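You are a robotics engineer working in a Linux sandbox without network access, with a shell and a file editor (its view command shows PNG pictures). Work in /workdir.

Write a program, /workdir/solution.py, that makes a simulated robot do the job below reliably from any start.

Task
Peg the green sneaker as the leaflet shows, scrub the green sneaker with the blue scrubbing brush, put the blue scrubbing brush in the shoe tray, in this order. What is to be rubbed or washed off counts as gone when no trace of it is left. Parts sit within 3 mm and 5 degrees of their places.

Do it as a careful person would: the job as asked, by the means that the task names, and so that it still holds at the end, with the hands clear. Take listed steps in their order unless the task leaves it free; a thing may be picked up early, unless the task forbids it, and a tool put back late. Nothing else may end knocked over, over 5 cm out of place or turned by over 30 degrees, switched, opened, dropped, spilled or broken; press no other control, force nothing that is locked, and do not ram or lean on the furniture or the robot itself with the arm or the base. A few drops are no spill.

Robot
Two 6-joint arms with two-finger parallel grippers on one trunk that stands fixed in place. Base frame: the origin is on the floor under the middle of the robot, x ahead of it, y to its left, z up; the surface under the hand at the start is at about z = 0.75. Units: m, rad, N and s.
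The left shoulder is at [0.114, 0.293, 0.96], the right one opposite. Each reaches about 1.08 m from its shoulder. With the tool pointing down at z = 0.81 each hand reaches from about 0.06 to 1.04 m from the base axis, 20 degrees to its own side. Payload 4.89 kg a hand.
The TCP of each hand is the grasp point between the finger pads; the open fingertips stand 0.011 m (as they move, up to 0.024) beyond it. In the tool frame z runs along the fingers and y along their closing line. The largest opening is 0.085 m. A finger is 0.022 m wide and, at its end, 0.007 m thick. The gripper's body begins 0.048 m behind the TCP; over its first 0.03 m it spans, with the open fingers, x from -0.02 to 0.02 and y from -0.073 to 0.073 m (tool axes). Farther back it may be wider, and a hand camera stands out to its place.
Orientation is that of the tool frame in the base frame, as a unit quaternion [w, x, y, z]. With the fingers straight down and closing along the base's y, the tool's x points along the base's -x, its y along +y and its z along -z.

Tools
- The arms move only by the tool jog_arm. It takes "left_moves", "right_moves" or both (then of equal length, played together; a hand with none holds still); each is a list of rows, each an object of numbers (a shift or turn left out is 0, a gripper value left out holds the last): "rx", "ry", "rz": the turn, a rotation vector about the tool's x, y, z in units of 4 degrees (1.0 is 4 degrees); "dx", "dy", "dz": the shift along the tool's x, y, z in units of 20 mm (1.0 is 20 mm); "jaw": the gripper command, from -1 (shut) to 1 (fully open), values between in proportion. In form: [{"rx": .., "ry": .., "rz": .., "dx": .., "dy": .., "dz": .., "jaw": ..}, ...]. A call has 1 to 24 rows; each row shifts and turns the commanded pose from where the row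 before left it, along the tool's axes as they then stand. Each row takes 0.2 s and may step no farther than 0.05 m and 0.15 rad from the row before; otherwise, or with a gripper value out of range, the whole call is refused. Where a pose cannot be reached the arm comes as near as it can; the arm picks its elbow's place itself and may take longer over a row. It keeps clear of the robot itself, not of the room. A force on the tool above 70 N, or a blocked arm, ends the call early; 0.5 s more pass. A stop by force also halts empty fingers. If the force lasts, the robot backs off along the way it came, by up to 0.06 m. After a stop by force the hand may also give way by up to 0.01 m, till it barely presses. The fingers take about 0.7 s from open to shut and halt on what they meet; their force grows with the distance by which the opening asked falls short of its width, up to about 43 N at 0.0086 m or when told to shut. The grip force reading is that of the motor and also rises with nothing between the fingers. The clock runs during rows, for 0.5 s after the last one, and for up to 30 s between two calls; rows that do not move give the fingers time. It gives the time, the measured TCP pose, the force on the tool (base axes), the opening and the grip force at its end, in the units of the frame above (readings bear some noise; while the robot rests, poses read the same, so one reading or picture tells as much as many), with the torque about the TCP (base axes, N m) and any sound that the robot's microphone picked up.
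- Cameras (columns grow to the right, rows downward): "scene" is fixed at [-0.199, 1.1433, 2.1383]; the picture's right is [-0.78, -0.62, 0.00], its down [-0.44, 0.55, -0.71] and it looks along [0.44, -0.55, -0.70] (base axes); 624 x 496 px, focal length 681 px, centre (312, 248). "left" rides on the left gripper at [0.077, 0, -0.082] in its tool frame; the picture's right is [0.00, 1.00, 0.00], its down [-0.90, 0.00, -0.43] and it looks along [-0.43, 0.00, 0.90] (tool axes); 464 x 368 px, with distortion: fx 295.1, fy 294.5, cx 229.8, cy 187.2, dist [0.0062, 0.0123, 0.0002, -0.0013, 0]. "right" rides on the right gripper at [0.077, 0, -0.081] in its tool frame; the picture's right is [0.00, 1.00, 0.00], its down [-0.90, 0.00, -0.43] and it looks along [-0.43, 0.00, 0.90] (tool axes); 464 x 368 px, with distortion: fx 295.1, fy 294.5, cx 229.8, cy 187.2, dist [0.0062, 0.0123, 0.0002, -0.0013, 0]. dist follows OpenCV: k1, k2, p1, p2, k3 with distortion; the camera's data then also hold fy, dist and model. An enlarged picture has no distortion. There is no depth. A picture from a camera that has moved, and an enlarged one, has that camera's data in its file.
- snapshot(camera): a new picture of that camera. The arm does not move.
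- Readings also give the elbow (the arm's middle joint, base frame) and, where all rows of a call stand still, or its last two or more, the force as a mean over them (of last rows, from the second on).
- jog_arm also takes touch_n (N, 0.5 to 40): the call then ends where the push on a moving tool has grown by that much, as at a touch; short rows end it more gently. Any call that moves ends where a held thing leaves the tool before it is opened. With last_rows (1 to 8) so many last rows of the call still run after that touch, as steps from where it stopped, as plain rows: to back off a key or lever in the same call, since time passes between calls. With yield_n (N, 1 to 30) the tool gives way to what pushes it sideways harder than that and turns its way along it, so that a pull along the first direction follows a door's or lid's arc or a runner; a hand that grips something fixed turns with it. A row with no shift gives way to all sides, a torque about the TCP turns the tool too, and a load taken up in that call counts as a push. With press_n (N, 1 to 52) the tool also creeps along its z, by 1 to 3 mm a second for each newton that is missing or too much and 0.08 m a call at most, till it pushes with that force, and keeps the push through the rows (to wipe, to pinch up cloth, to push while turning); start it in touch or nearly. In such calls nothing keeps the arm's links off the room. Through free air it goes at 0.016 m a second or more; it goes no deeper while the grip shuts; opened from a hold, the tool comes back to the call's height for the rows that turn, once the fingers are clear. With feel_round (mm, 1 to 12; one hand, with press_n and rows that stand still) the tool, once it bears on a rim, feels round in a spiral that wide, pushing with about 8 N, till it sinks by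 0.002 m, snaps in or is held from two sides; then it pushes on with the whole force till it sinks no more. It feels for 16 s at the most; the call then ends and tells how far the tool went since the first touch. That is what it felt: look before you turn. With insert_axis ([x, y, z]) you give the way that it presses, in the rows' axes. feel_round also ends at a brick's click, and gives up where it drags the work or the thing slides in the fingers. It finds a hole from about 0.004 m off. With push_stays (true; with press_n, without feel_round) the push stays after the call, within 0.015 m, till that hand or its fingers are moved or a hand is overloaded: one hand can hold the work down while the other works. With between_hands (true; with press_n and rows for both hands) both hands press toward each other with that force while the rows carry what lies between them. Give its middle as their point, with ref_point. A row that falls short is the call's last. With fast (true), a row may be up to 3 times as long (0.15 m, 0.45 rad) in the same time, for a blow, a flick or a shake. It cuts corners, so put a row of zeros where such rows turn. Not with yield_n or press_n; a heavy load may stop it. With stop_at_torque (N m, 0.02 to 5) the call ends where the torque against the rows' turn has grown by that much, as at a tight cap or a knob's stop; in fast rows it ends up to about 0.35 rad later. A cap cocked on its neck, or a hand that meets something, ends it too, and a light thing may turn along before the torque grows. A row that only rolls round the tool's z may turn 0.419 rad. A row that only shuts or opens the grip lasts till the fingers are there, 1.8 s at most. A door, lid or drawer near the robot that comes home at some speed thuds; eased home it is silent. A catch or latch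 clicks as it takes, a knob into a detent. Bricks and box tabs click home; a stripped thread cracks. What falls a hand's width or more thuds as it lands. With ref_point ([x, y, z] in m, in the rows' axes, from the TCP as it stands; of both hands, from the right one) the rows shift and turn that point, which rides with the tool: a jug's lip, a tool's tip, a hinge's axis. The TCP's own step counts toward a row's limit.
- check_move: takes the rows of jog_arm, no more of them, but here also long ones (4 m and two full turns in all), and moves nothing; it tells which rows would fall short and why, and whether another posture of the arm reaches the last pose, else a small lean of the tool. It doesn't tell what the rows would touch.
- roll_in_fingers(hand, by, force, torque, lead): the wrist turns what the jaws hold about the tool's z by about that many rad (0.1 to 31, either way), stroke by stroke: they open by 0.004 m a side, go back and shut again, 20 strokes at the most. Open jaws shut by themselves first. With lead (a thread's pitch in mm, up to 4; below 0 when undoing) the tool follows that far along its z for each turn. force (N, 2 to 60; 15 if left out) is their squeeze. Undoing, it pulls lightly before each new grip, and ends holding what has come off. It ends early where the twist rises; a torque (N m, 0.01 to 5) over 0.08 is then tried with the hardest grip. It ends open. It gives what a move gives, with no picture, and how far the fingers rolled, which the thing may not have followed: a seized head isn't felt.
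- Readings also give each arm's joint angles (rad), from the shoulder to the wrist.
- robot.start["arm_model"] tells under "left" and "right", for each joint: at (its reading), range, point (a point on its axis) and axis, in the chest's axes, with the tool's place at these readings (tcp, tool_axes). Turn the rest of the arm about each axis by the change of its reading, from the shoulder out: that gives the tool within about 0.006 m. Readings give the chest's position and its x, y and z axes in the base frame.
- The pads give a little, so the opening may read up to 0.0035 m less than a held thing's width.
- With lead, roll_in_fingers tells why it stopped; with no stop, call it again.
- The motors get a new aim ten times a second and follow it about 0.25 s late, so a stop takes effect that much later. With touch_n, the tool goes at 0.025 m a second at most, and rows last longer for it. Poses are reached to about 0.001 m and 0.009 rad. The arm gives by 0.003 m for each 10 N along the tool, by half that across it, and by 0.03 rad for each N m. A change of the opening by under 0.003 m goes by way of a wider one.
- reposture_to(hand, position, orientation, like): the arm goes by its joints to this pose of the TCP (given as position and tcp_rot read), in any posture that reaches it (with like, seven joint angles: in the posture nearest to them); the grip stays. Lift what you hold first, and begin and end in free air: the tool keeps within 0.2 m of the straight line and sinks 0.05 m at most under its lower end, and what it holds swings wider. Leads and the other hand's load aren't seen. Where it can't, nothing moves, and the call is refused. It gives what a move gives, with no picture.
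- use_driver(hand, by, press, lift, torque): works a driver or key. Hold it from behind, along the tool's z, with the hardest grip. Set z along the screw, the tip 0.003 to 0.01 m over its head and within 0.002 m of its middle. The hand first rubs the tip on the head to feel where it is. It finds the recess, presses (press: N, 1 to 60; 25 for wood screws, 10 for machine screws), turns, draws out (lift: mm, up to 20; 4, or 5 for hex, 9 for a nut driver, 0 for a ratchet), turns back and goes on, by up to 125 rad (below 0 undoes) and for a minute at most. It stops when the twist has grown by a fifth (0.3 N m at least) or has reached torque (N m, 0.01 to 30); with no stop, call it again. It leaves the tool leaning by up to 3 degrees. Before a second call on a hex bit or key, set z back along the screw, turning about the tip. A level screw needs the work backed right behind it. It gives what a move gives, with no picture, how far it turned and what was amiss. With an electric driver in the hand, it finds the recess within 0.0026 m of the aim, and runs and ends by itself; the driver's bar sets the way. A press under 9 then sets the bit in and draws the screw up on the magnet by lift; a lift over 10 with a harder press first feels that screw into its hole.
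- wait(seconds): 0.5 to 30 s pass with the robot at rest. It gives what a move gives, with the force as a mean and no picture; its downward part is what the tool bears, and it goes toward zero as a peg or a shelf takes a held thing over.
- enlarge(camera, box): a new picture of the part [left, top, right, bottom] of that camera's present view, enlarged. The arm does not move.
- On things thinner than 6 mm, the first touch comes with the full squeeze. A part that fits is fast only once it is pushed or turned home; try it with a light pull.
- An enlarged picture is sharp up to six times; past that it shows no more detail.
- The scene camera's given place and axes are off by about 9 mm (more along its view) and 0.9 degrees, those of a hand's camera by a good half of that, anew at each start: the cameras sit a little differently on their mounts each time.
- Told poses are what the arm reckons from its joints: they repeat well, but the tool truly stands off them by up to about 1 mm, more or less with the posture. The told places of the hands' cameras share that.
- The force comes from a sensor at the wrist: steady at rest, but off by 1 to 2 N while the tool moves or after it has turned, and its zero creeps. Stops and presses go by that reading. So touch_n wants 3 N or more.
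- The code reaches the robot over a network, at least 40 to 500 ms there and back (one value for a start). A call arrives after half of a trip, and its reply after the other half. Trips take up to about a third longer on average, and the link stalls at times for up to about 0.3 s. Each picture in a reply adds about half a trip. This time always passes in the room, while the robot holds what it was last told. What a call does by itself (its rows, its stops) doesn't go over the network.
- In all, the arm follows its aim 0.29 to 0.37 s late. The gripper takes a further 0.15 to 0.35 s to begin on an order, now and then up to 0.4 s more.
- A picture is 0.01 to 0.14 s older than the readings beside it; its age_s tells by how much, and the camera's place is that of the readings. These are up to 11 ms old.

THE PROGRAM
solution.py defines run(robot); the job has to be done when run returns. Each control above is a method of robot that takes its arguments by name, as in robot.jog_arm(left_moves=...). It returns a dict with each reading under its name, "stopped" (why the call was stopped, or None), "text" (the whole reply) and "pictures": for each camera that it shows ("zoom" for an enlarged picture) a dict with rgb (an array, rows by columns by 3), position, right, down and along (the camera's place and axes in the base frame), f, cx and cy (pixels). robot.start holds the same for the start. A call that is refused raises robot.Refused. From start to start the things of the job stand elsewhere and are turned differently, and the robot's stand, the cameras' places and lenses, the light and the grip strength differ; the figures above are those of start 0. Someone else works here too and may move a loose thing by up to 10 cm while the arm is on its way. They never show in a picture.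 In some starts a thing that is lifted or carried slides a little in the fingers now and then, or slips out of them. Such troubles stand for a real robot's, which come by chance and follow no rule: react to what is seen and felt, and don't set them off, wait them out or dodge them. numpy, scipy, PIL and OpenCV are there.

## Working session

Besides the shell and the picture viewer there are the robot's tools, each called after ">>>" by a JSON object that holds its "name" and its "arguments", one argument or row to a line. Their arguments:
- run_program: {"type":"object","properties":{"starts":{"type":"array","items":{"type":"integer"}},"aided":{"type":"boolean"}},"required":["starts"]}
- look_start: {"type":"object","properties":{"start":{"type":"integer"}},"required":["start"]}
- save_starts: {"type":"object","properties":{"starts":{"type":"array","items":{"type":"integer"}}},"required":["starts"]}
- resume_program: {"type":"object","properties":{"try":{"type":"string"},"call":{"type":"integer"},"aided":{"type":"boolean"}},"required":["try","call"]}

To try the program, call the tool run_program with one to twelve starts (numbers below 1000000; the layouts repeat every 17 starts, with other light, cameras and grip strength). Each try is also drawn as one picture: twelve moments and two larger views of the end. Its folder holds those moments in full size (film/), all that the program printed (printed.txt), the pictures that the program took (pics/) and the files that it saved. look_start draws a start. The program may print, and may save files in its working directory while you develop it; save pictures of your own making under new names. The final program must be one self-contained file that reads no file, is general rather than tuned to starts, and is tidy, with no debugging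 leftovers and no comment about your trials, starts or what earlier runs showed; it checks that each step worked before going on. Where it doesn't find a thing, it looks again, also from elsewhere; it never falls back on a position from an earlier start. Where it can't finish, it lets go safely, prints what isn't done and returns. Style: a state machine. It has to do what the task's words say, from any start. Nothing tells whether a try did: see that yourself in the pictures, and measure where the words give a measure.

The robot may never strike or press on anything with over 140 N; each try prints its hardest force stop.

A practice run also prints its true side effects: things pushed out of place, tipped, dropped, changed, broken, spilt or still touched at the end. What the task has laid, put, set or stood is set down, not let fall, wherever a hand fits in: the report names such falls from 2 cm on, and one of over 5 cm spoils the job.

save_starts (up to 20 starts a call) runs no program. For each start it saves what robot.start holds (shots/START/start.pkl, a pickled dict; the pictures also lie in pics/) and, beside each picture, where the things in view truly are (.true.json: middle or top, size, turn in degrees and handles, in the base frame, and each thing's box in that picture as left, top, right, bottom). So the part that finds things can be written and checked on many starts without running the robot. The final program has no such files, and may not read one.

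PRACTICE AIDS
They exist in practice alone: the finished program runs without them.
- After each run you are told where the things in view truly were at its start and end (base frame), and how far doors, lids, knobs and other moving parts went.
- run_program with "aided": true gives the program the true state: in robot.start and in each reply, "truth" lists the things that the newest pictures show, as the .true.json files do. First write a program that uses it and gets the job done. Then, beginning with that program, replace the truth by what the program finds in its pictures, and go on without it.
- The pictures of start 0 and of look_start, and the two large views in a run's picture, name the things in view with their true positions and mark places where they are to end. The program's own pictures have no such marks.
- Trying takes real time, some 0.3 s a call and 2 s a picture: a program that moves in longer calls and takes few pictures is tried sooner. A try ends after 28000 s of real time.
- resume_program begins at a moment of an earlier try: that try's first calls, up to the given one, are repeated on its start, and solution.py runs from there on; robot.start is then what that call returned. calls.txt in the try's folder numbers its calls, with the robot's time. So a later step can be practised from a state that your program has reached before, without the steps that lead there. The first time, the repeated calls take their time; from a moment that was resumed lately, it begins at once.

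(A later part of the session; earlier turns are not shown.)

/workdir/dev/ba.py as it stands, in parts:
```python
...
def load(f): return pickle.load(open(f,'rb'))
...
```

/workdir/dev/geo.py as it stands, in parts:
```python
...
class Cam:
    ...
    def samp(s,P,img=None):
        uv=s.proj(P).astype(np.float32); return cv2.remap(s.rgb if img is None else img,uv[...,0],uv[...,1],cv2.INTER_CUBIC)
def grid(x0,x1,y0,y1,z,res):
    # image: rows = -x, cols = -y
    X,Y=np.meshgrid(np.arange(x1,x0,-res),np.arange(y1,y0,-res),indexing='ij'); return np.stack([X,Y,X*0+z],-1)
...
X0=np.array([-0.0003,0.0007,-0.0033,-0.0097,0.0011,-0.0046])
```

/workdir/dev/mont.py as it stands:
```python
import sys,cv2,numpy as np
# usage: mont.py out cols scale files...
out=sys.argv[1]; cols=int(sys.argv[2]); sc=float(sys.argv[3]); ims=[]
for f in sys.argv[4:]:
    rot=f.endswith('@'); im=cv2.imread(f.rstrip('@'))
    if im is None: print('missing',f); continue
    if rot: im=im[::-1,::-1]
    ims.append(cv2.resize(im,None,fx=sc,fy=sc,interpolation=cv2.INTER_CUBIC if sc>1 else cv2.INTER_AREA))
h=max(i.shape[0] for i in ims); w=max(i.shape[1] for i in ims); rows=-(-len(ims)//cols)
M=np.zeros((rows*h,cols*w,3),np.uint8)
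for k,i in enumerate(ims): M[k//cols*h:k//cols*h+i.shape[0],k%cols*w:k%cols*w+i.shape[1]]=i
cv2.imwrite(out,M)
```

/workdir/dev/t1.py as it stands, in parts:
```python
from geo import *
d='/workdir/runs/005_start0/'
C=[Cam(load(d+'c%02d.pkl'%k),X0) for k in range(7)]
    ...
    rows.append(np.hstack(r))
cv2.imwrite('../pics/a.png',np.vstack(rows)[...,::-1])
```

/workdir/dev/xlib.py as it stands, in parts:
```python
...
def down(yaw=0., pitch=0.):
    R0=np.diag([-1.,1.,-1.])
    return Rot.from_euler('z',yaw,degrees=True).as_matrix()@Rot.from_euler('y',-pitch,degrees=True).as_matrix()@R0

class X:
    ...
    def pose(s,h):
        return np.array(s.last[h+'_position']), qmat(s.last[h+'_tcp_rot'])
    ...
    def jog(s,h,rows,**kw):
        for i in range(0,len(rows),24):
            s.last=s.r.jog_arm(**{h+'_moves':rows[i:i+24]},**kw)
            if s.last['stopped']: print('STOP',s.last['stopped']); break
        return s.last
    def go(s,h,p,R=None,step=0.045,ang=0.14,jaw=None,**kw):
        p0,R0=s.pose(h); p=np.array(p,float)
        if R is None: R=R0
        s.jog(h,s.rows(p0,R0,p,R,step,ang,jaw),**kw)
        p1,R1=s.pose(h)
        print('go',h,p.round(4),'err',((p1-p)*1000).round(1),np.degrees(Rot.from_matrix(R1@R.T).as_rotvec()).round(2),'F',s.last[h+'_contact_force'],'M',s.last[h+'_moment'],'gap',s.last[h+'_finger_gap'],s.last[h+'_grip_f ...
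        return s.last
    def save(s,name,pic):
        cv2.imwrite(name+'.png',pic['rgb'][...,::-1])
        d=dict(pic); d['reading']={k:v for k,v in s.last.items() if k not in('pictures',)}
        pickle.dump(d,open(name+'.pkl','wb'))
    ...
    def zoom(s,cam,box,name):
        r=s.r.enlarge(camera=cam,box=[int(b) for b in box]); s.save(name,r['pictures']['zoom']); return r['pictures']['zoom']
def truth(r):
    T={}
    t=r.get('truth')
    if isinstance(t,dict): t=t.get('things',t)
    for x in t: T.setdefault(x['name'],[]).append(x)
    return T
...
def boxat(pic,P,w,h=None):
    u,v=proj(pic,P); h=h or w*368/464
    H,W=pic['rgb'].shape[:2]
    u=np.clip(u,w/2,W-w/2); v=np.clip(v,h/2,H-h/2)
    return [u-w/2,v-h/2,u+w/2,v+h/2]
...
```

View /workdir/pics/a.png

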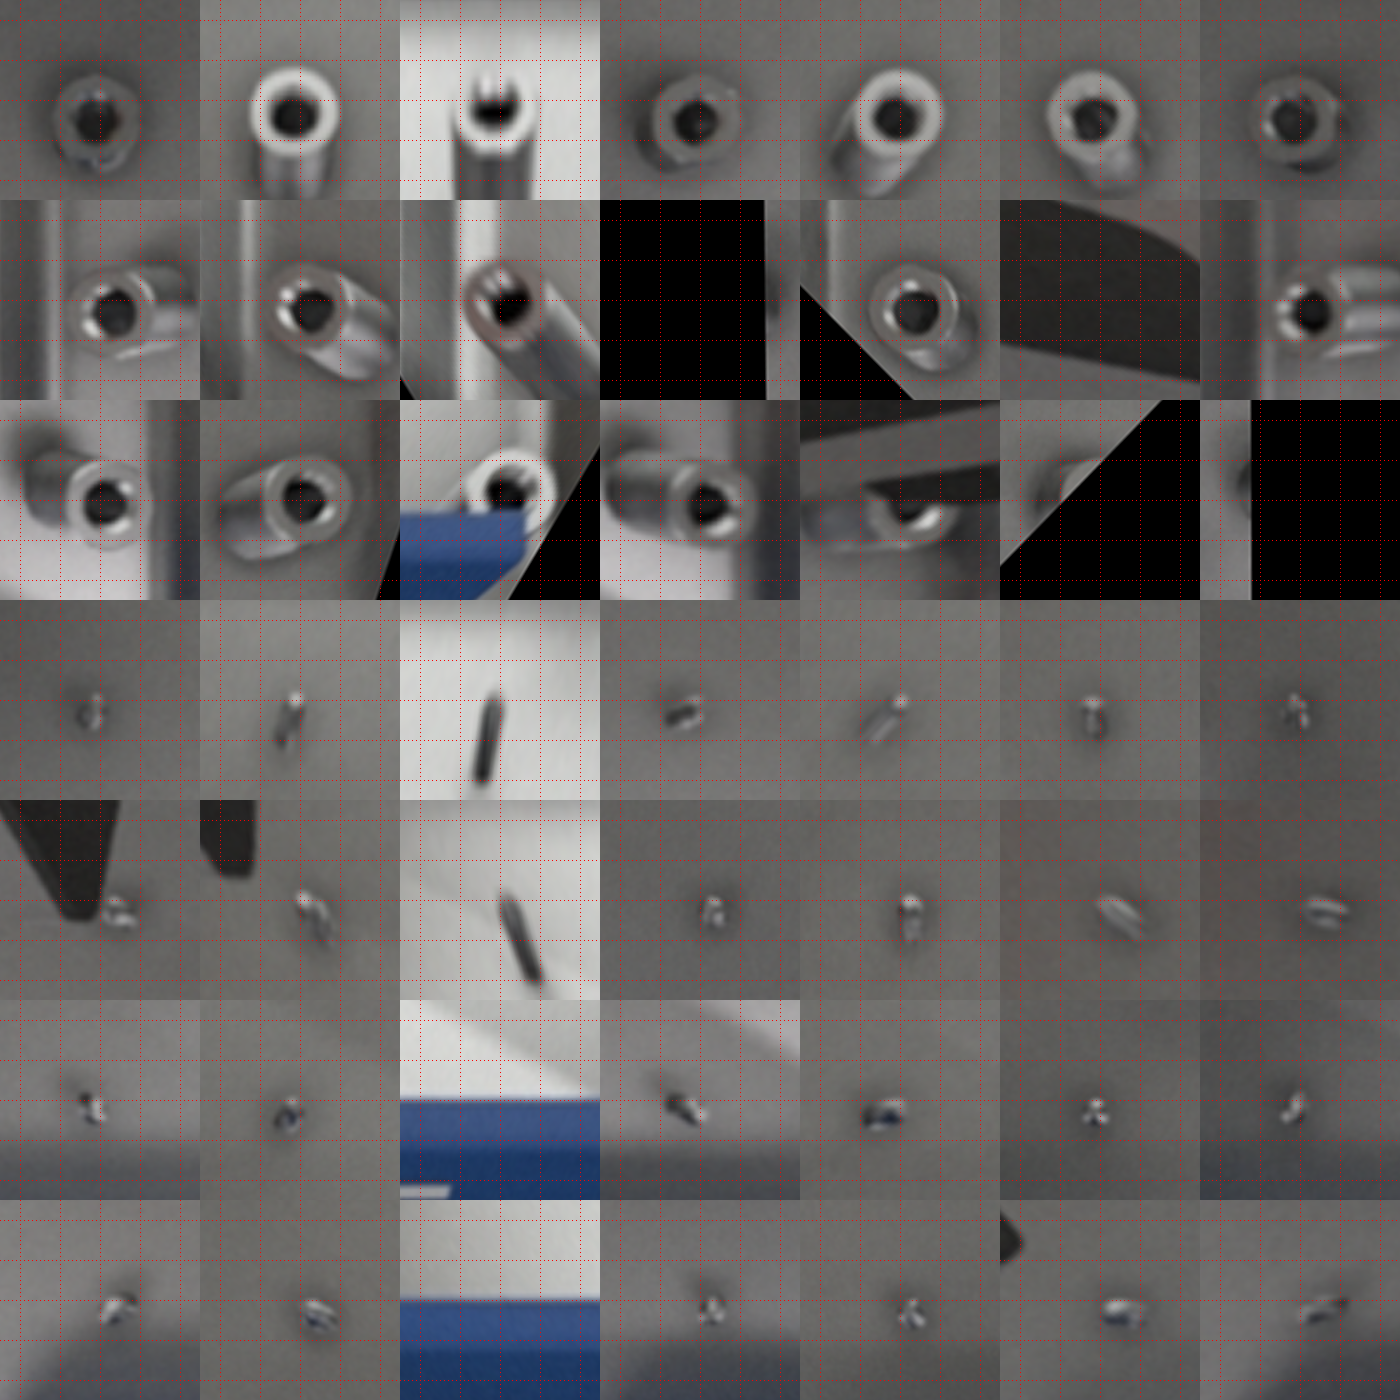

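```bash
cd /workdir/dev; cat > t2.py <<'EOF'
from geo import *
from scipy import ndimage as ni
d='/workdir/runs/005_start0/'
C=[Cam(load(d+'s%02d.pkl'%k),X0) for k in range(17)]
use=[0,1,2,4,5,6,7,8,10,11,12,13,14,16]
res=0.001; x0,x1,y0,y1=0.495,0.825,0.35,0.545
zs=np.arange(0.79,0.875,0.001); V=[]
imgs=[np.log(c.rgb.astype(np.float32)+12) for c in C]
imgs=[i-0.85*cv2.GaussianBlur(i,(0,0),5) for i in imgs]
for z in zs:
    G=grid(x0,x1,y0,y1,z,res); S=np.array([C[k].samp(G,imgs[k]) for k in use])
    m=np.median(S,0); e=np.abs(S-m).sum(-1); e=np.sort(e,0)[:10].mean(0)
    tex=np.sqrt(cv2.GaussianBlur(((m-cv2.GaussianBlur(m,(0,0),2))**2).sum(-1),(0,0),2.5))
    V.append(cv2.GaussianBlur(e,(0,0),2.5)/(tex+0.01))
V=np.array(V,np.float32)
# semi-global smoothing
def sgm(V,ax,rev):
    A=np.moveaxis(V,ax,0).copy()
    if rev: A=A[::-1]
    for i in range(1,len(A)):
        p=A[i-1]; m=p.min(0)
        b=np.minimum(p,np.minimum(np.roll(p,1,0),np.roll(p,-1,0))+0.15); b=np.minimum(b,np.minimum(np.roll(p,2,0),np.roll(p,-2,0))+0.5); b=np.minimum(b,m+4)
        A[i]+=b-m
    if rev: A=A[::-1]
    return np.moveaxis(A,0,ax)
W=sum(sgm(V,a,r) for a in (1,2) for r in (0,1))
H=zs[W.argmin(0)]; H=ni.median_filter(H,5)
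G=grid(x0,x1,y0,y1,0,res); G[...,2]=H
T=np.median([C[k].samp(G) for k in use],0).astype(np.uint8)
np.savez('shoe_h.npz',G=G,T=T)
A=cv2.resize(T[...,::-1],None,fx=3,fy=3,interpolation=cv2.INTER_CUBIC); B=cv2.resize(cv2.applyColorMap(((H-0.79)/0.085*255).astype(np.uint8),cv2.COLORMAP_JET),None,fx=3,fy=3)
for im in (A,B):
    for x in np.arange(-0.16,0.161,0.02):
        r=int((x1-0.66-x)/res*3); im[r,::5]=(255,255,255); cv2.putText(im,'%d'%round(x*1000),(0,r),0,0.4,(0,255,255),1)
    for y in np.arange(-0.08,0.081,0.02):
        c=int((y1-0.446-y)/res*3); im[::5,c]=(255,255,255); cv2.putText(im,'%d'%round(y*1000),(c,30),0,0.4,(0,255,255),1)
cv2.imwrite('../pics/a.png',np.hstack([A,B]))
print('     ',' '.join('%4d'%y for y in range(80,-81,-10)))
for x in range(150,-151,-15): print('%5d'%x,' '.join('%4d'%round(H[int(round((x1-0.66)*1000-x)),int(round((y1-0.446)*1000-y))]*1000) for y in range(80,-81,-10)))
EOF
python3 t2.py
```

```text
        80   70   60   50   40   30   20   10    0  -10  -20  -30  -40  -50  -60  -70  -80
  150  816  833  833  831  832  790  791  797  799  801  816  826  822  826  826  825  822
  135  840  840  850  844  790  790  790  790  792  817  820  828  833  836  836  838  845
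  120  874  790  790  790  790  790  790  790  792  803  831  840  846  847  845  848  869
  105  790  790  790  790  790  790  792  794  800  827  828  847  854  856  854  856  852
   90  790  790  790  790  790  791  796  804  811  826  826  851  857  859  860  860  859
   75  790  790  790  790  791  790  797  796  825  825  849  854  859  860  862  861  861
   60  791  790  790  790  791  793  803  811  824  832  850  855  859  861  863  861  862
   45  790  790  790  790  790  796  809  821  827  832  846  857  859  860  863  862  861
   30  791  790  790  790  792  795  819  826  830  842  851  855  857  857  860  860  860
   15  790  790  790  791  791  797  820  827  833  847  850  853  854  855  857  857  856
    0  792  795  790  792  800  819  827  830  841  845  849  850  851  851  853  852  852
  -15  790  796  819  826  824  827  830  838  841  844  847  847  847  847  848  848  848
  -30  801  816  825  829  833  834  837  839  841  844  845  845  844  843  844  844  844
  -45  841  839  838  837  837  838  839  839  842  843  843  842  841  838  841  840  841
  -60  842  842  840  839  839  838  839  839  840  841  840  839  838  837  838  838  836
  -75  840  843  842  838  838  838  838  838  838  838  839  837  837  835  837  836  836
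  -90  827  839  840  836  837  836  836  836  836  836  836  837  836  835  836  835  835
 -105  816  831  836  834  833  832  832  832  832  834  834  834  833  832  834  833  833
 -120  810  823  826  828  827  826  827  826  827  829  830  829  829  827  829  829  829
 -135  796  807  814  814  811  808  811  812  816  818  821  821  821  819  819  820  819
 -150  790  794  799  805  797  794  799  804  807  810  805  805  809  811  806  807  808
```

View /workdir/pics/a.png

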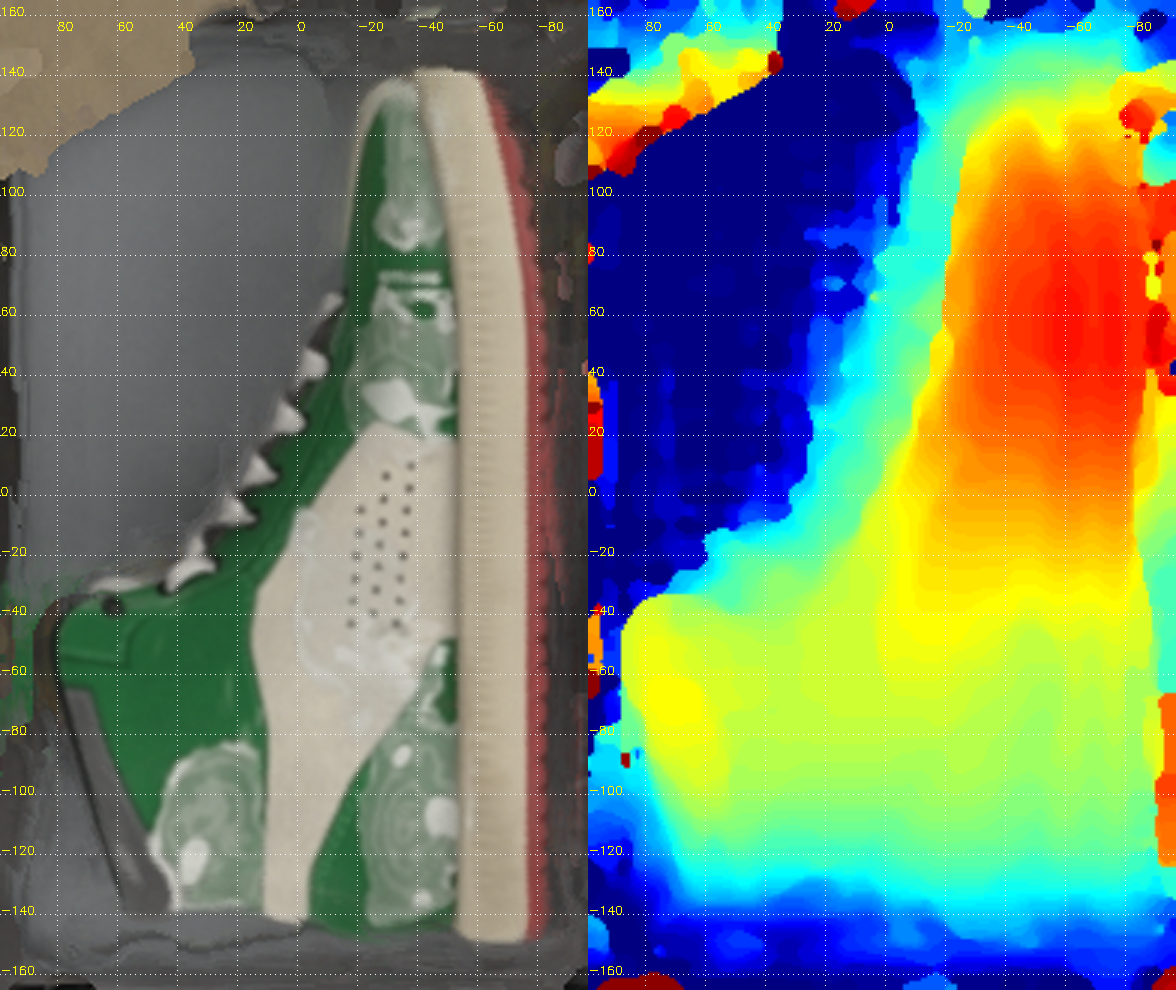

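```bash
cd /workdir/dev; cat > t3.py <<'EOF'
from geo import *
from scipy import ndimage as ni
p=load('/workdir/runs/004_start0/l6.pkl'); im=p['rgb'][::-1,::-1].copy(); g=im.astype(np.float32).mean(2)
# outer edges of the cradle drawing
def edge(pts,d):
    out=[]
    for q in pts:
        t=np.arange(-9,9,0.1); s=ni.map_coordinates(g,[q[1]+t*d[1],q[0]+t*d[0]],order=3); k=np.argmin(np.gradient(s)); out.append(q+t[k]*np.array(d))
    vx,vy,x,y=cv2.fitLine(np.array(out,np.float32),cv2.DIST_HUBER,0,0.01,0.01).ravel(); return np.cross([x,y,1],[x+vx,y+vy,1])
top=edge([np.array([x,126.]) for x in range(60,390,10)],(0,1))
bot=edge([np.array([x,342.]) for x in list(range(130,230,5))+list(range(350,390,5))],(0,-1))
lef=edge([np.array([41.,y]) for y in range(140,310,8)],(1,0)); rig=edge([np.array([404.,y]) for y in range(140,330,8)],(-1,0))
cs=np.array([np.cross(a,b) for a,b in ((top,lef),(top,rig),(bot,rig),(bot,lef))]); cs=cs[:,:2]/cs[:,2:]; print(cs)
S=4; dst=np.array([[0,0],[390,0],[390,230],[0,230]],np.float32)*S
Hm=cv2.getPerspectiveTransform(cs.astype(np.float32),dst); w=cv2.warpPerspective(im,Hm,(390*S,230*S),flags=cv2.INTER_CUBIC)
w=np.clip(w*1.6,0,255).astype(np.uint8); cv2.imwrite('leafrect.png',w[...,::-1])
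f=w.astype(int); m=(f[...,0]-f[...,2]>70); lab,n=ni.label(m)
for i in range(1,n+1):
    a=(lab==i)
    if a.sum()>1500: r,c=ni.center_of_mass(a); print('peg u,v',c/S-195,115-r/S,'dia',2*np.sqrt(a.sum()/np.pi)/S)
for u in range(-180,181,20): w[::4,(u+195)*S]=(255,0,0); cv2.putText(w,str(u),((u+195)*S,60),0,0.5,(255,255,0),1)
for v in range(-100,101,20): w[(115-v)*S,::4]=(255,0,0); cv2.putText(w,str(v),(30,(115-v)*S),0,0.5,(255,255,0),1)
cv2.imwrite('../pics/a.png',w[...,::-1])
EOF
python3 t3.py
```

```text
[[ 41.3949 124.7488]
 [403.5712 127.4816]
 [404.9207 343.1885]
 [ 41.3644 340.7476]]
peg u,v 4.5917352882104865 44.59319140389637 dia 19.905181004634784
peg u,v -162.3626049580168 -22.56897241103559 dia 19.951103044013138
peg u,v 164.02724199642074 -54.95620401670311 dia 20.004877015482272
peg u,v 70.97497615262319 -94.21772257551669 dia 70.7490138464142
peg u,v -166.49170607750406 -100.58683030987507 dia 47.484187671085635
```

View /workdir/pics/a.png

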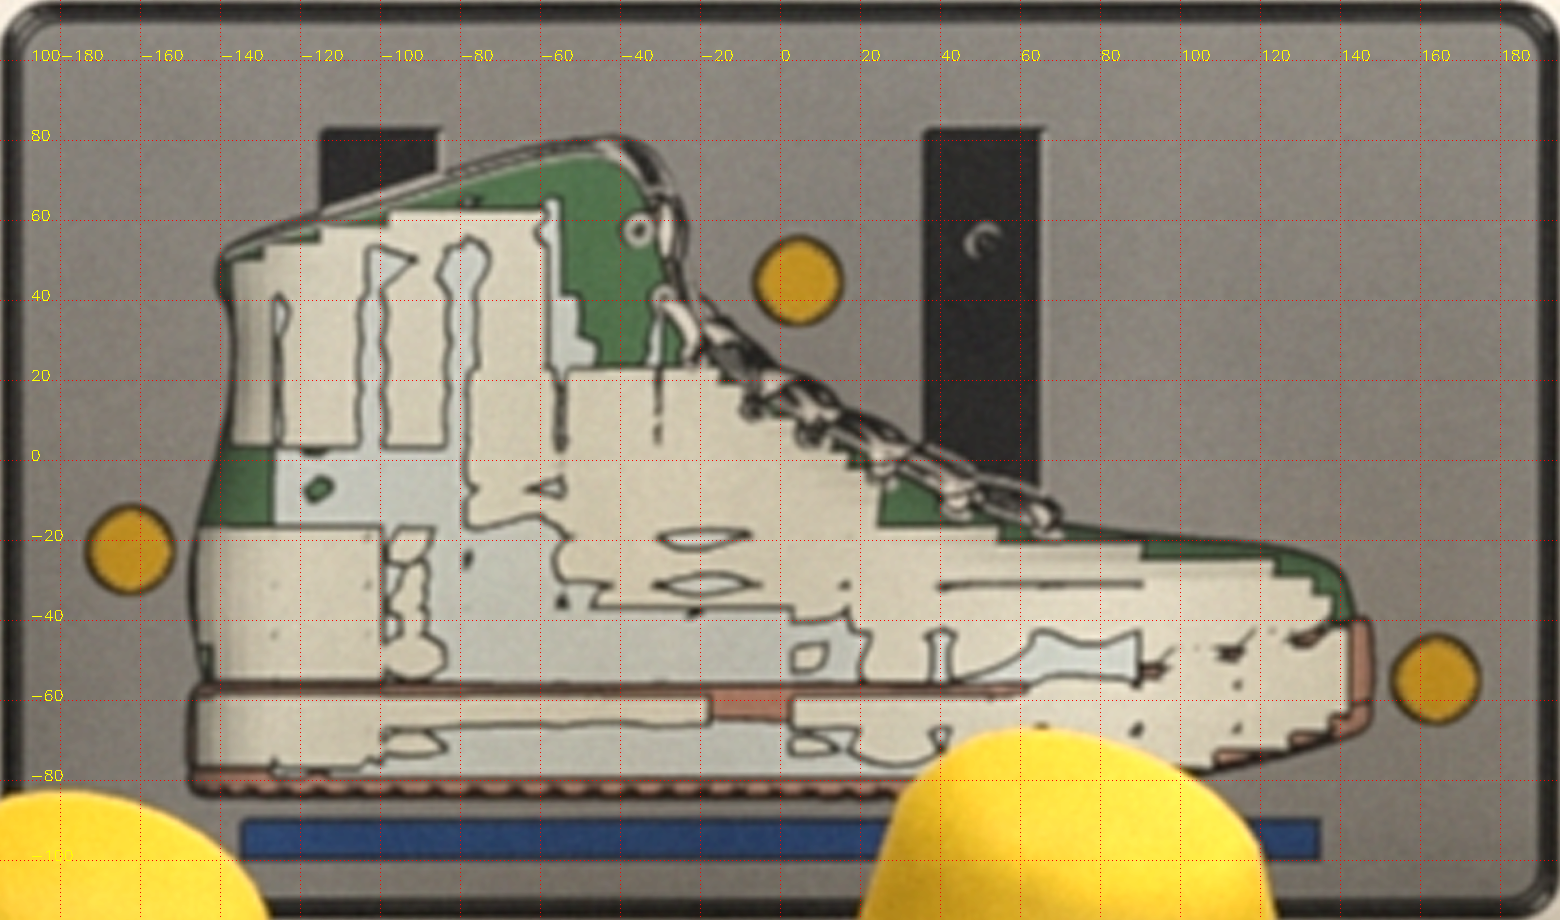

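```bash
cd /workdir; cat >> dev/xlib.py <<'EOF'
def jawv(w): return float(np.clip(w/0.085*2-1,-1,1))
def grip(x,h,w):
    r=x.jog(h,[dict(jaw=jawv(w))]); print('grip',w,'gap',r[h+'_finger_gap'],r[h+'_grip_force'],'F',r[h+'_contact_force'],r[h+'_moment'],r['t']); return r
def tr(x,name):
    try: print('  TRUTH',[(t['centre'],t['yaw'],t['tilt']) for t in truth(x.last).get(name,[])])
    except Exception as e: print('no truth',e)
def look(x,cam,name,thing=None):
    r=x.r.snapshot(camera=cam); x.save(name,r['pictures'][cam])
    if thing and 'truth' in r: print('  TRUTH',[(t.get('centre'),t.get('yaw'),t.get('tilt')) for t in truth(r).get(thing,[])])
    return r['pictures'][cam]
def rest(x,h):
    r=x.last=x.r.wait(seconds=0.5); print('rest',r[h+'_position'],'F',r[h+'_contact_force'],'M',r[h+'_moment'],'gap',r[h+'_finger_gap'],r[h+'_grip_force']); return r
EOF
cat > dev/e1.py <<'EOF'
def run(robot):
    x=X(robot); h='left'
    x.go('right',[0.45,-0.35,1.1])
    T=[0.789,0.208,0.86]; R=down(-85)
    x.go(h,T,R,jaw=jawv(0.044))
    for i in range(4): x.go(h,T,R)
    for i in range(2):
        x.jog(h,[{}]); print(x.last['left_position'])
    for i in range(4):
        x.jog(h,[dict(dx=0.02)]); print(x.last['left_position'])
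    x.go(h,T,R); look(x,h,'a0')
    x.go(h,[0.789,0.208,0.7815],R,step=0.02); rest(x,h); look(x,h,'a1'); grip(x,h,0.0); rest(x,h)
    x.go(h,[0.789,0.208,0.84],R,step=0.02); rest(x,h); look(x,h,'a2','rest bar')
    R=down(0)
    x.go(h,[0.6155,0.063,0.85],R); x.go(h,[0.6155,0.063,0.80],R,step=0.02); x.go(h,[0.6155,0.063,0.80],R); rest(x,h);look(x,h,'a3','rest bar')
    r=x.go(h,[0.6155,0.063,0.775],R,step=0.004,touch_n=5); print(r['text'][:200]); rest(x,h)
    grip(x,h,0.045); x.go(h,[0.6155,0.063,0.86],R,step=0.03); look(x,h,'a4','rest bar')
    # far bar, between the pegs
    R=down(-85); c=np.array([0.842,0.213,0])+0.0325*np.array([-np.sin(np.radians(5)),np.cos(np.radians(5)),0])
    x.go(h,c+[0,0,0.9],R,jaw=jawv(0.042)); x.go(h,c+[0,0,0.88],R); look(x,h,'a5')
    x.go(h,c+[0,0,0.7815],R,step=0.01,touch_n=5); rest(x,h); p=look(x,'scene','a6','holding peg'); x.zoom('scene',boxat(p,c+[0,0,0.81],120),'a6'); grip(x,h,0.0); rest(x,h)
    x.go(h,c+[0,0,0.88],R,step=0.02); rest(x,h); look(x,h,'a7','rest bar')
    R=down(0); c=np.array([0.6155-0.0325,0.2155,0])
    x.go(h,c+[0,0,0.88],R); x.go(h,c+[0,0,0.80],R,step=0.02); x.go(h,c+[0,0,0.80],R); rest(x,h)
    r=x.go(h,c+[0,0,0.775],R,step=0.004,touch_n=5); rest(x,h)
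    grip(x,h,0.045); x.go(h,[0.6,0.14,0.95],R,step=0.03); look(x,h,'a8','rest bar')
EOF
cat dev/xlib.py dev/e1.py > solution.py
```

```text
(no output)
```

>>> {"name": "run_program", "arguments": {
  "starts": [0],
  "aided": true
}}

```text
start 0: the program ran to its end; ended at 65 s after 53 calls; force stops 0; side effects: none; picture: runs/006_start0/film.png
truly, at the start (base frame, m): scrubbing cradle middle [0.615, 0.115, 0.779], turned -90.0 degrees; rest bar middle [0.789, 0.208, 0.763], turned 5.0 degrees; rest bar middle [0.842, 0.213, 0.763], turned 5.0 degrees; holding peg middle [0.888, 0.283, 0.802], turned -85.0 degrees; holding peg middle [0.894, 0.218, 0.802], turned -85.0 degrees; holding peg middle [0.9, 0.153, 0.802], turned -85.0 degrees; green sneaker middle [0.66, 0.446, 0.804], turned 0.0 degrees; blue scrubbing brush middle [0.575, -0.393, 0.765], turned -106.0 degrees; new stud middle [0.578, 0.623, 0.776], turned -90.0 degrees; shoe tray middle [0.66, 0.445, 0.756], turned -90.0 degrees; new stud middle [0.632, 0.623, 0.776], turned -90.0 degrees; worn stud middle [0.593, 0.813, 0.91], turned -90.0 degrees; new stud middle [0.578, 0.677, 0.776], turned -90.0 degrees
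truly, at the end (base frame, m): scrubbing cradle middle [0.615, 0.115, 0.779], turned -90.0 degrees; rest bar middle [0.615, 0.064, 0.763], turned 90.0 degrees; rest bar middle [0.615, 0.215, 0.763], turned 90.0 degrees; holding peg middle [0.889, 0.283, 0.802], turned -85.0 degrees; holding peg middle [0.895, 0.218, 0.802], turned -85.0 degrees; holding peg middle [0.901, 0.153, 0.802], turned -85.0 degrees; green sneaker middle [0.66, 0.446, 0.804], turned 0.0 degrees; blue scrubbing brush middle [0.575, -0.393, 0.765], turned -106.0 degrees; black-bristled shoe brush middle [0.781, 0.02, 0.768], turned -108.0 degrees; peg board middle [0.843, 0.213, 0.763], turned -85.0 degrees; soap pump middle [0.699, -0.498, 0.912], slid to -0.0 (shut 0.0, open 0.01); pump top middle [0.698, -0.494, 0.823], turned -90.0 degrees; shoe tray middle [0.66, 0.445, 0.756], turned -90.0 degrees; brass wire brush middle [0.772, -0.151, 0.76], turned -83.0 degrees; right red sneaker middle [0.735, -0.246, 0.801], turned -41.0 degrees; black detail brush middle [0.795, -0.174, 0.76], turned -85.0 degrees
truly, parts that move: soap pump slides from 0 (shut) to 10 (open) mm: -0 at the start, -0 to -0 on the way, -0 at the end
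, -0.02] gap 0.0451 0.0 t 35.9 []
  TRUTH [([0.615, 0.064, 0.763], 90.0, 0), ([0.843, 0.213, 0.763], 5.0, 0)]
go left [0.8392 0.2454 0.9   ] err [ 0.4 -0.1  0.6] [ 0.33 -0.15 -0.22] F [1.5, 0.8, -1.0] M [-0.05, 0.26, -0.03] gap 0.042 0.0 t 39.0 []
go left [0.8392 0.2454 0.88  ] err [-0.6 -0.2  0.4] [-0.24 -0.09  0.27] F [1.9, 1.0, -0.3] M [-0.09, 0.31, -0.02] gap 0.042 0.1 t 39.9 []
STOP stopped in row 10 (left hand): the force on the tool changed by as much as was asked; the commanded pose now lies on the row's line, as far along as the tool got
go left [0.8392 0.2454 0.7815] err [ 0.7  0.  10.5] [-0.31 -0.34 -0.06] F [0.1, -0.1, 0.0] M [-0.02, 0.0, -0.01] gap 0.042 0.3 t 44.7 []
rest [0.8398, 0.2455, 0.7921] F [-0.3, 0.3, 0.5] M [-0.03, -0.04, -0.01] gap 0.042 0.1
  TRUTH [([0.888, 0.283, 0.802], -85.0, 0), ([0.894, 0.218, 0.802], -85.0, 0), ([0.9, 0.153, 0.802], -85.0, 0)]
grip 0.0 gap 0.03 42.9 F [0.1, 0.8, 3.3] [0.28, 0.03, -0.01] 48.0
rest [0.8396, 0.245, 0.793] F [0.0, 0.5, 3.2] M [0.19, 0.01, -0.03] gap 0.03 42.5
go left [0.8392 0.2454 0.88  ] err [-0.5  0.6 -1.1] [-0.18  0.32 -0.06] F [0.8, 0.3, -1.8] M [-0.02, 0.11, -0.02] gap 0.03 42.6 t 50.9 []
rest [0.8388, 0.246, 0.8788] F [0.3, 0.2, -1.7] M [-0.01, 0.04, -0.02] gap 0.03 42.7
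  TRUTH [([0.615, 0.064, 0.763], 90.0, 0), ([0.842, 0.214, 0.849], 5.0, 0)]
go left [0.583  0.2155 0.88  ] err [-0.  -0.6 -0.5] [-0.34  0.11  0.23] F [-1.3, -1.3, -1.3] M [0.12, -0.2, 0.01] gap 0.03 42.4 t 55.1 []
go left [0.583  0.2155 0.8   ] err [0.3 0.  0.4] [ 0.   -0.46  0.  ] F [-2.1, -2.1, -0.2] M [0.14, -0.31, -0.04] gap 0.03 42.6 t 56.7 []
go left [0.583  0.2155 0.8   ] err [ 0.4 -0.1  0.2] [ 0.34 -0.11 -0.11] F [-1.7, -1.9, -0.7] M [0.12, -0.32, -0.03] gap 0.03 43.3 t 57.7 []
rest [0.5834, 0.2154, 0.7999] F [-1.7, -1.6, -0.6] M [0.1, -0.29, -0.02] gap 0.03 42.5
STOP stopped in row 4 (left hand): the force on the tool changed by as much as was asked; the commanded pose now lies on the row's line, as far along as the tool got
go left [0.583  0.2155 0.775 ] err [ 0.1 -0.3 18. ] [0.11 0.34 0.  ] F [-0.9, -0.2, 0.1] M [0.04, -0.1, 0.01] gap 0.03 43.2 t 60.2 []
rest [0.5831, 0.2152, 0.793] F [0.3, 0.0, -0.1] M [0.0, 0.0, 0.01] gap 0.03 42.8
grip 0.045 gap 0.0451 0.1 F [0.1, 0.0, 0.1] [0.0, 0.02, -0.02] 62.6
go left [0.6  0.14 0.95] err [-0.8  0.2  0.6] [-0.23 -0.23  0.  ] F [-0.4, -0.1, -0.4] M [-0.01, -0.03, -0.01] gap 0.0451 0.0 t 64.5 []
  TRUTH [([0.615, 0.064, 0.763], 90.0, 0), ([0.615, 0.215, 0.763], 90.0, 0)]
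```

```bash
cd /workdir/runs/006_start0; head -c 3300 printed.txt; python3 ../../dev/mont.py ../../pics/a.png 3 0.9 a[0-8].png
```

```text
go right [ 0.45 -0.35  1.1 ] err [-1.1 -0.1 -0.2] [ 0.34 -0.11  0.  ] F [-0.2, 0.0, 0.1] M [-0.01, -0.04, 0.0] gap 0.0851 0.0 t 2.1 []
go left [0.789 0.208 0.86 ] err [-0.6 -0.1 -1. ] [-0.01  0.16 -0.22] F [2.1, 1.7, -0.3] M [-0.19, 0.33, -0.02] gap 0.0445 0.1 t 5.3 []
go left [0.789 0.208 0.86 ] err [0.7 0.1 0.9] [0.   0.   0.27] F [1.7, 1.2, -0.2] M [-0.12, 0.28, -0.03] gap 0.0445 0.1 t 6.3 []
go left [0.789 0.208 0.86 ] err [-0.8  0.  -0.5] [-0.01  0.16 -0.06] F [1.9, 1.7, -0.5] M [-0.18, 0.32, -0.03] gap 0.0445 0.1 t 7.2 []
go left [0.789 0.208 0.86 ] err [ 0.8 -0.4 -0.6] [-0.01  0.16 -0.06] F [1.7, 1.5, -0.4] M [-0.15, 0.29, -0.03] gap 0.0445 0.1 t 8.1 []
go left [0.789 0.208 0.86 ] err [-0.1  0.8  0.7] [-0.05 -0.73 -0.06] F [1.8, 1.1, -0.5] M [-0.1, 0.3, -0.03] gap 0.0445 0.1 t 9.0 []
[0.7888, 0.2087, 0.8604]
[0.7888, 0.2087, 0.8604]
[0.7888, 0.2088, 0.8604]
[0.7883, 0.2095, 0.8607]
[0.7883, 0.2095, 0.8606]
[0.7883, 0.2095, 0.8606]
go left [0.789 0.208 0.86 ] err [-0.2  0.6  0.4] [-0.01  0.16 -0.06] F [2.1, 1.6, -0.2] M [-0.16, 0.34, -0.03] gap 0.0445 0.0 t 15.5 []
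go left [0.789  0.208  0.7815] err [ 1.  -0.3  0.3] [ 0.    0.   -0.06] F [1.7, 1.4, -0.3] M [-0.13, 0.27, -0.03] gap 0.0445 0.0 t 17.2 []
rest [0.7901, 0.2077, 0.7815] F [1.7, 1.0, 0.0] M [-0.09, 0.28, -0.02] gap 0.0445 0.0
grip 0.0 gap 0.03 42.1 F [1.9, 1.2, -0.3] [-0.25, 0.3, -0.04] 20.0
rest [0.7901, 0.2077, 0.7815] F [2.2, 1.2, -0.2] M [-0.18, 0.34, -0.04] gap 0.03 42.9
go left [0.789 0.208 0.84 ] err [-0.6  0.1 -0.5] [-0.08  0.08  0.11] F [2.0, 1.5, -1.6] M [-0.15, 0.32, -0.04] gap 0.03 43.0 t 22.4 []
rest [0.7882, 0.2078, 0.8396] F [2.0, 1.6, -1.6] M [-0.18, 0.33, -0.03] gap 0.03 42.4
  TRUTH [([0.788, 0.208, 0.821], 5.0, 0), ([0.843, 0.213, 0.763], 5.0, 0)]
go left [0.6155 0.063  0.85  ] err [ 0.1  0.4 -1.2] [ 0.23 -0.11 -0.34] F [0.0, -0.2, -1.2] M [0.02, 0.01, 0.0] gap 0.03 42.7 t 26.6 []
go left [0.6155 0.063  0.8   ] err [ 0.1 -0.7 -0.1] [0.11 0.11 0.23] F [0.2, 0.1, -0.8] M [-0.01, 0.03, 0.02] gap 0.03 43.3 t 27.9 []
go left [0.6155 0.063  0.8   ] err [-0.8  0.2 -0.4] [0.11 0.11 0.23] F [0.1, 0.0, -0.8] M [0.01, 0.0, 0.01] gap 0.03 42.6 t 28.8 []
rest [0.6147, 0.0632, 0.7996] F [-0.3, 0.0, -0.6] M [0.0, -0.06, 0.02] gap 0.03 43.1
  TRUTH [([0.614, 0.063, 0.781], 90.0, 0), ([0.843, 0.213, 0.763], 5.0, 0)]
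STOP stopped in row 7 (left hand): the force on the tool changed by as much as was asked; the commanded pose now lies on the row's line, as far along as the tool got
go left [0.6155 0.063  0.775 ] err [0.3 0.7 7.1] [-0.34 -0.34 -0.34] F [-0.1, -0.1, -1.3] M [0.02, -0.01, 0.0] gap 0.03 42.9 t 32.2 []
t: 32.2
left_position: [0.6158, 0.0637, 0.7821]
left_tcp_rot: [0.003, 0.003, 1.0, -0.003]
left_contact_force: [-0.1, -0.1, -1.3]
left_moment: [0.02, -0.01, 0.0]
left_finger_gap: 0.03
left_grip_force: 
rest [0.6157, 0.0637, 0.782] F [0.1, -0.2, -1.8] M [0.03, 0.03, -0.02] gap 0.03 42.3
grip 0.045 gap 0.0451 0.0 F [-0.2, 0.1, -0.2] [0.0, -0.01, -0.01] 34.6
go left [0.6155 0.063  0.86  ] err [ 0.  -0.5  0.5] [0.   0.11 0.23] F [-0.2, 0.1, -0.9] M [-0.02, -0.02, -0.02] gap 0.0451 0.0 t 35.9 []
  TRUTH [([0.615, 0.064, 0.763], 90.0, 0), ([0.843, 0.213, 0.763], 5.0, 0)]
go left [0.8392 0.2454 0.9   ] err [ 0.4 -0.1  0.6] [ 0.33 -0.15 -0.22] F [1.5, 0.8, -1.0] M [-0.05, 0.
```

View /workdir/pics/a.png

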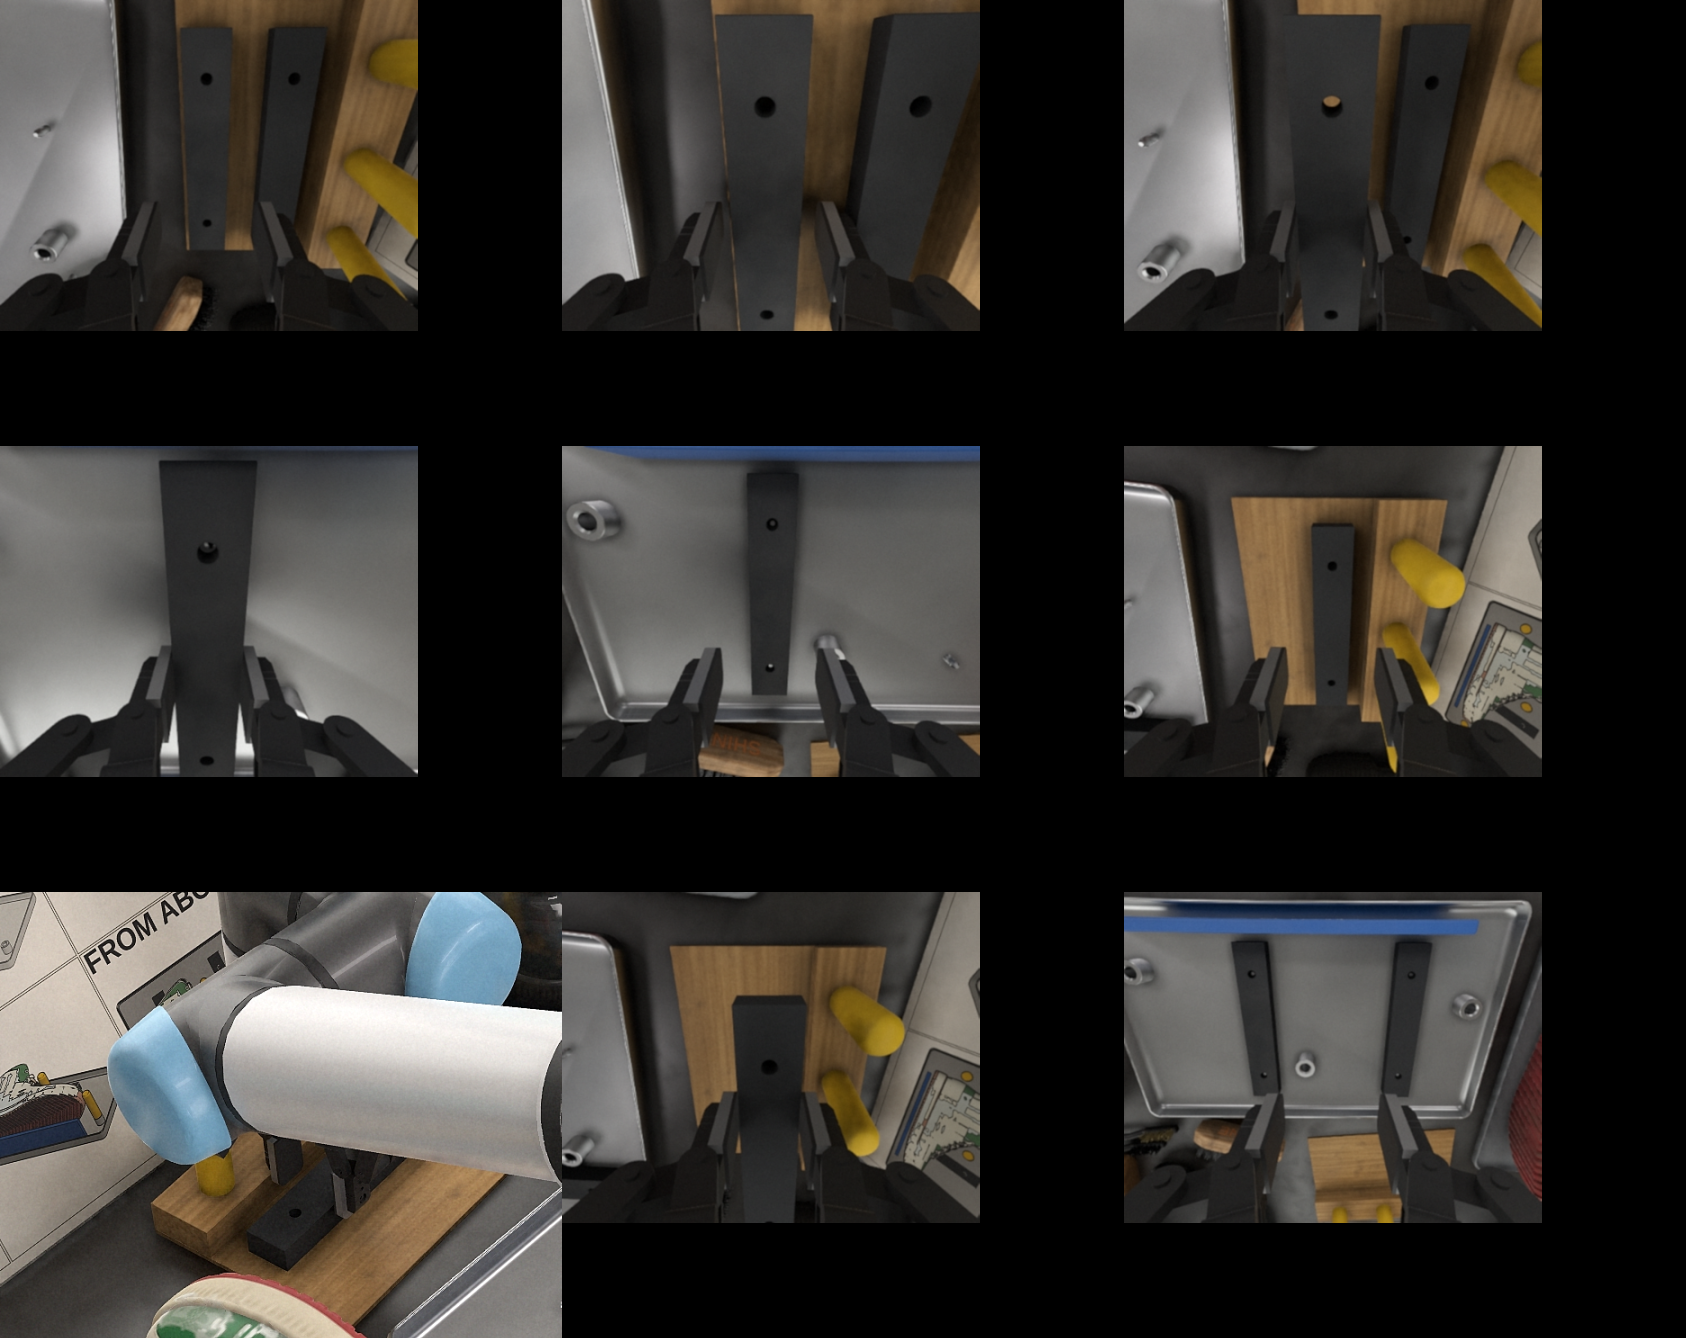

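```bash
cd /workdir; cat > dev/e1.py <<'EOF'
def run(robot):
    x=X(robot); h='left'; G='green sneaker'
    gx,gy=0.060,-0.044
    c=np.array([0.66+gx,0.446+gy,0]); R=down(0)
    x.go(h,c+[0,0,0.93],R,jaw=1.); x.go(h,c+[0,0,0.89],R); rest(x,h); look(x,h,'b0',G)
    x.go(h,c+[0,0,0.812],R,step=0.01,touch_n=5); rest(x,h); look(x,h,'b1',G)
    grip(x,h,0); rest(x,h); look(x,h,'b2',G); z0=x.pose(h)[0][2]
    x.go(h,c+[0,0,z0+0.03],R,step=0.01); rest(x,h); look(x,h,'b3',G)
    x.go(h,c+[0,0,z0+0.085],R,step=0.02); rest(x,h); look(x,h,'b4',G); p=look(x,'scene','b5'); x.zoom('scene',boxat(p,c+[-0.05,0,0.9],200),'b5')
    R=down(-90); c=np.array([0.615-0.003+gy,0.115-gx,0])
    x.go(h,c+[0,0,z0+0.085],R,step=0.025,ang=0.1); rest(x,h); look(x,h,'b6',G)
    x.go(h,c+[0,0,z0+0.01],R,step=0.005,touch_n=4); rest(x,h); look(x,h,'b7',G)
    grip(x,h,0.085); rest(x,h); x.go(h,c+[0,0,0.93],R,step=0.02); x.go(h,[0.6,0.115,1.03],down(0,-10)); look(x,h,'b8',G)
EOF
cat dev/xlib.py dev/e1.py > solution.py
```

```text
(no output)
```

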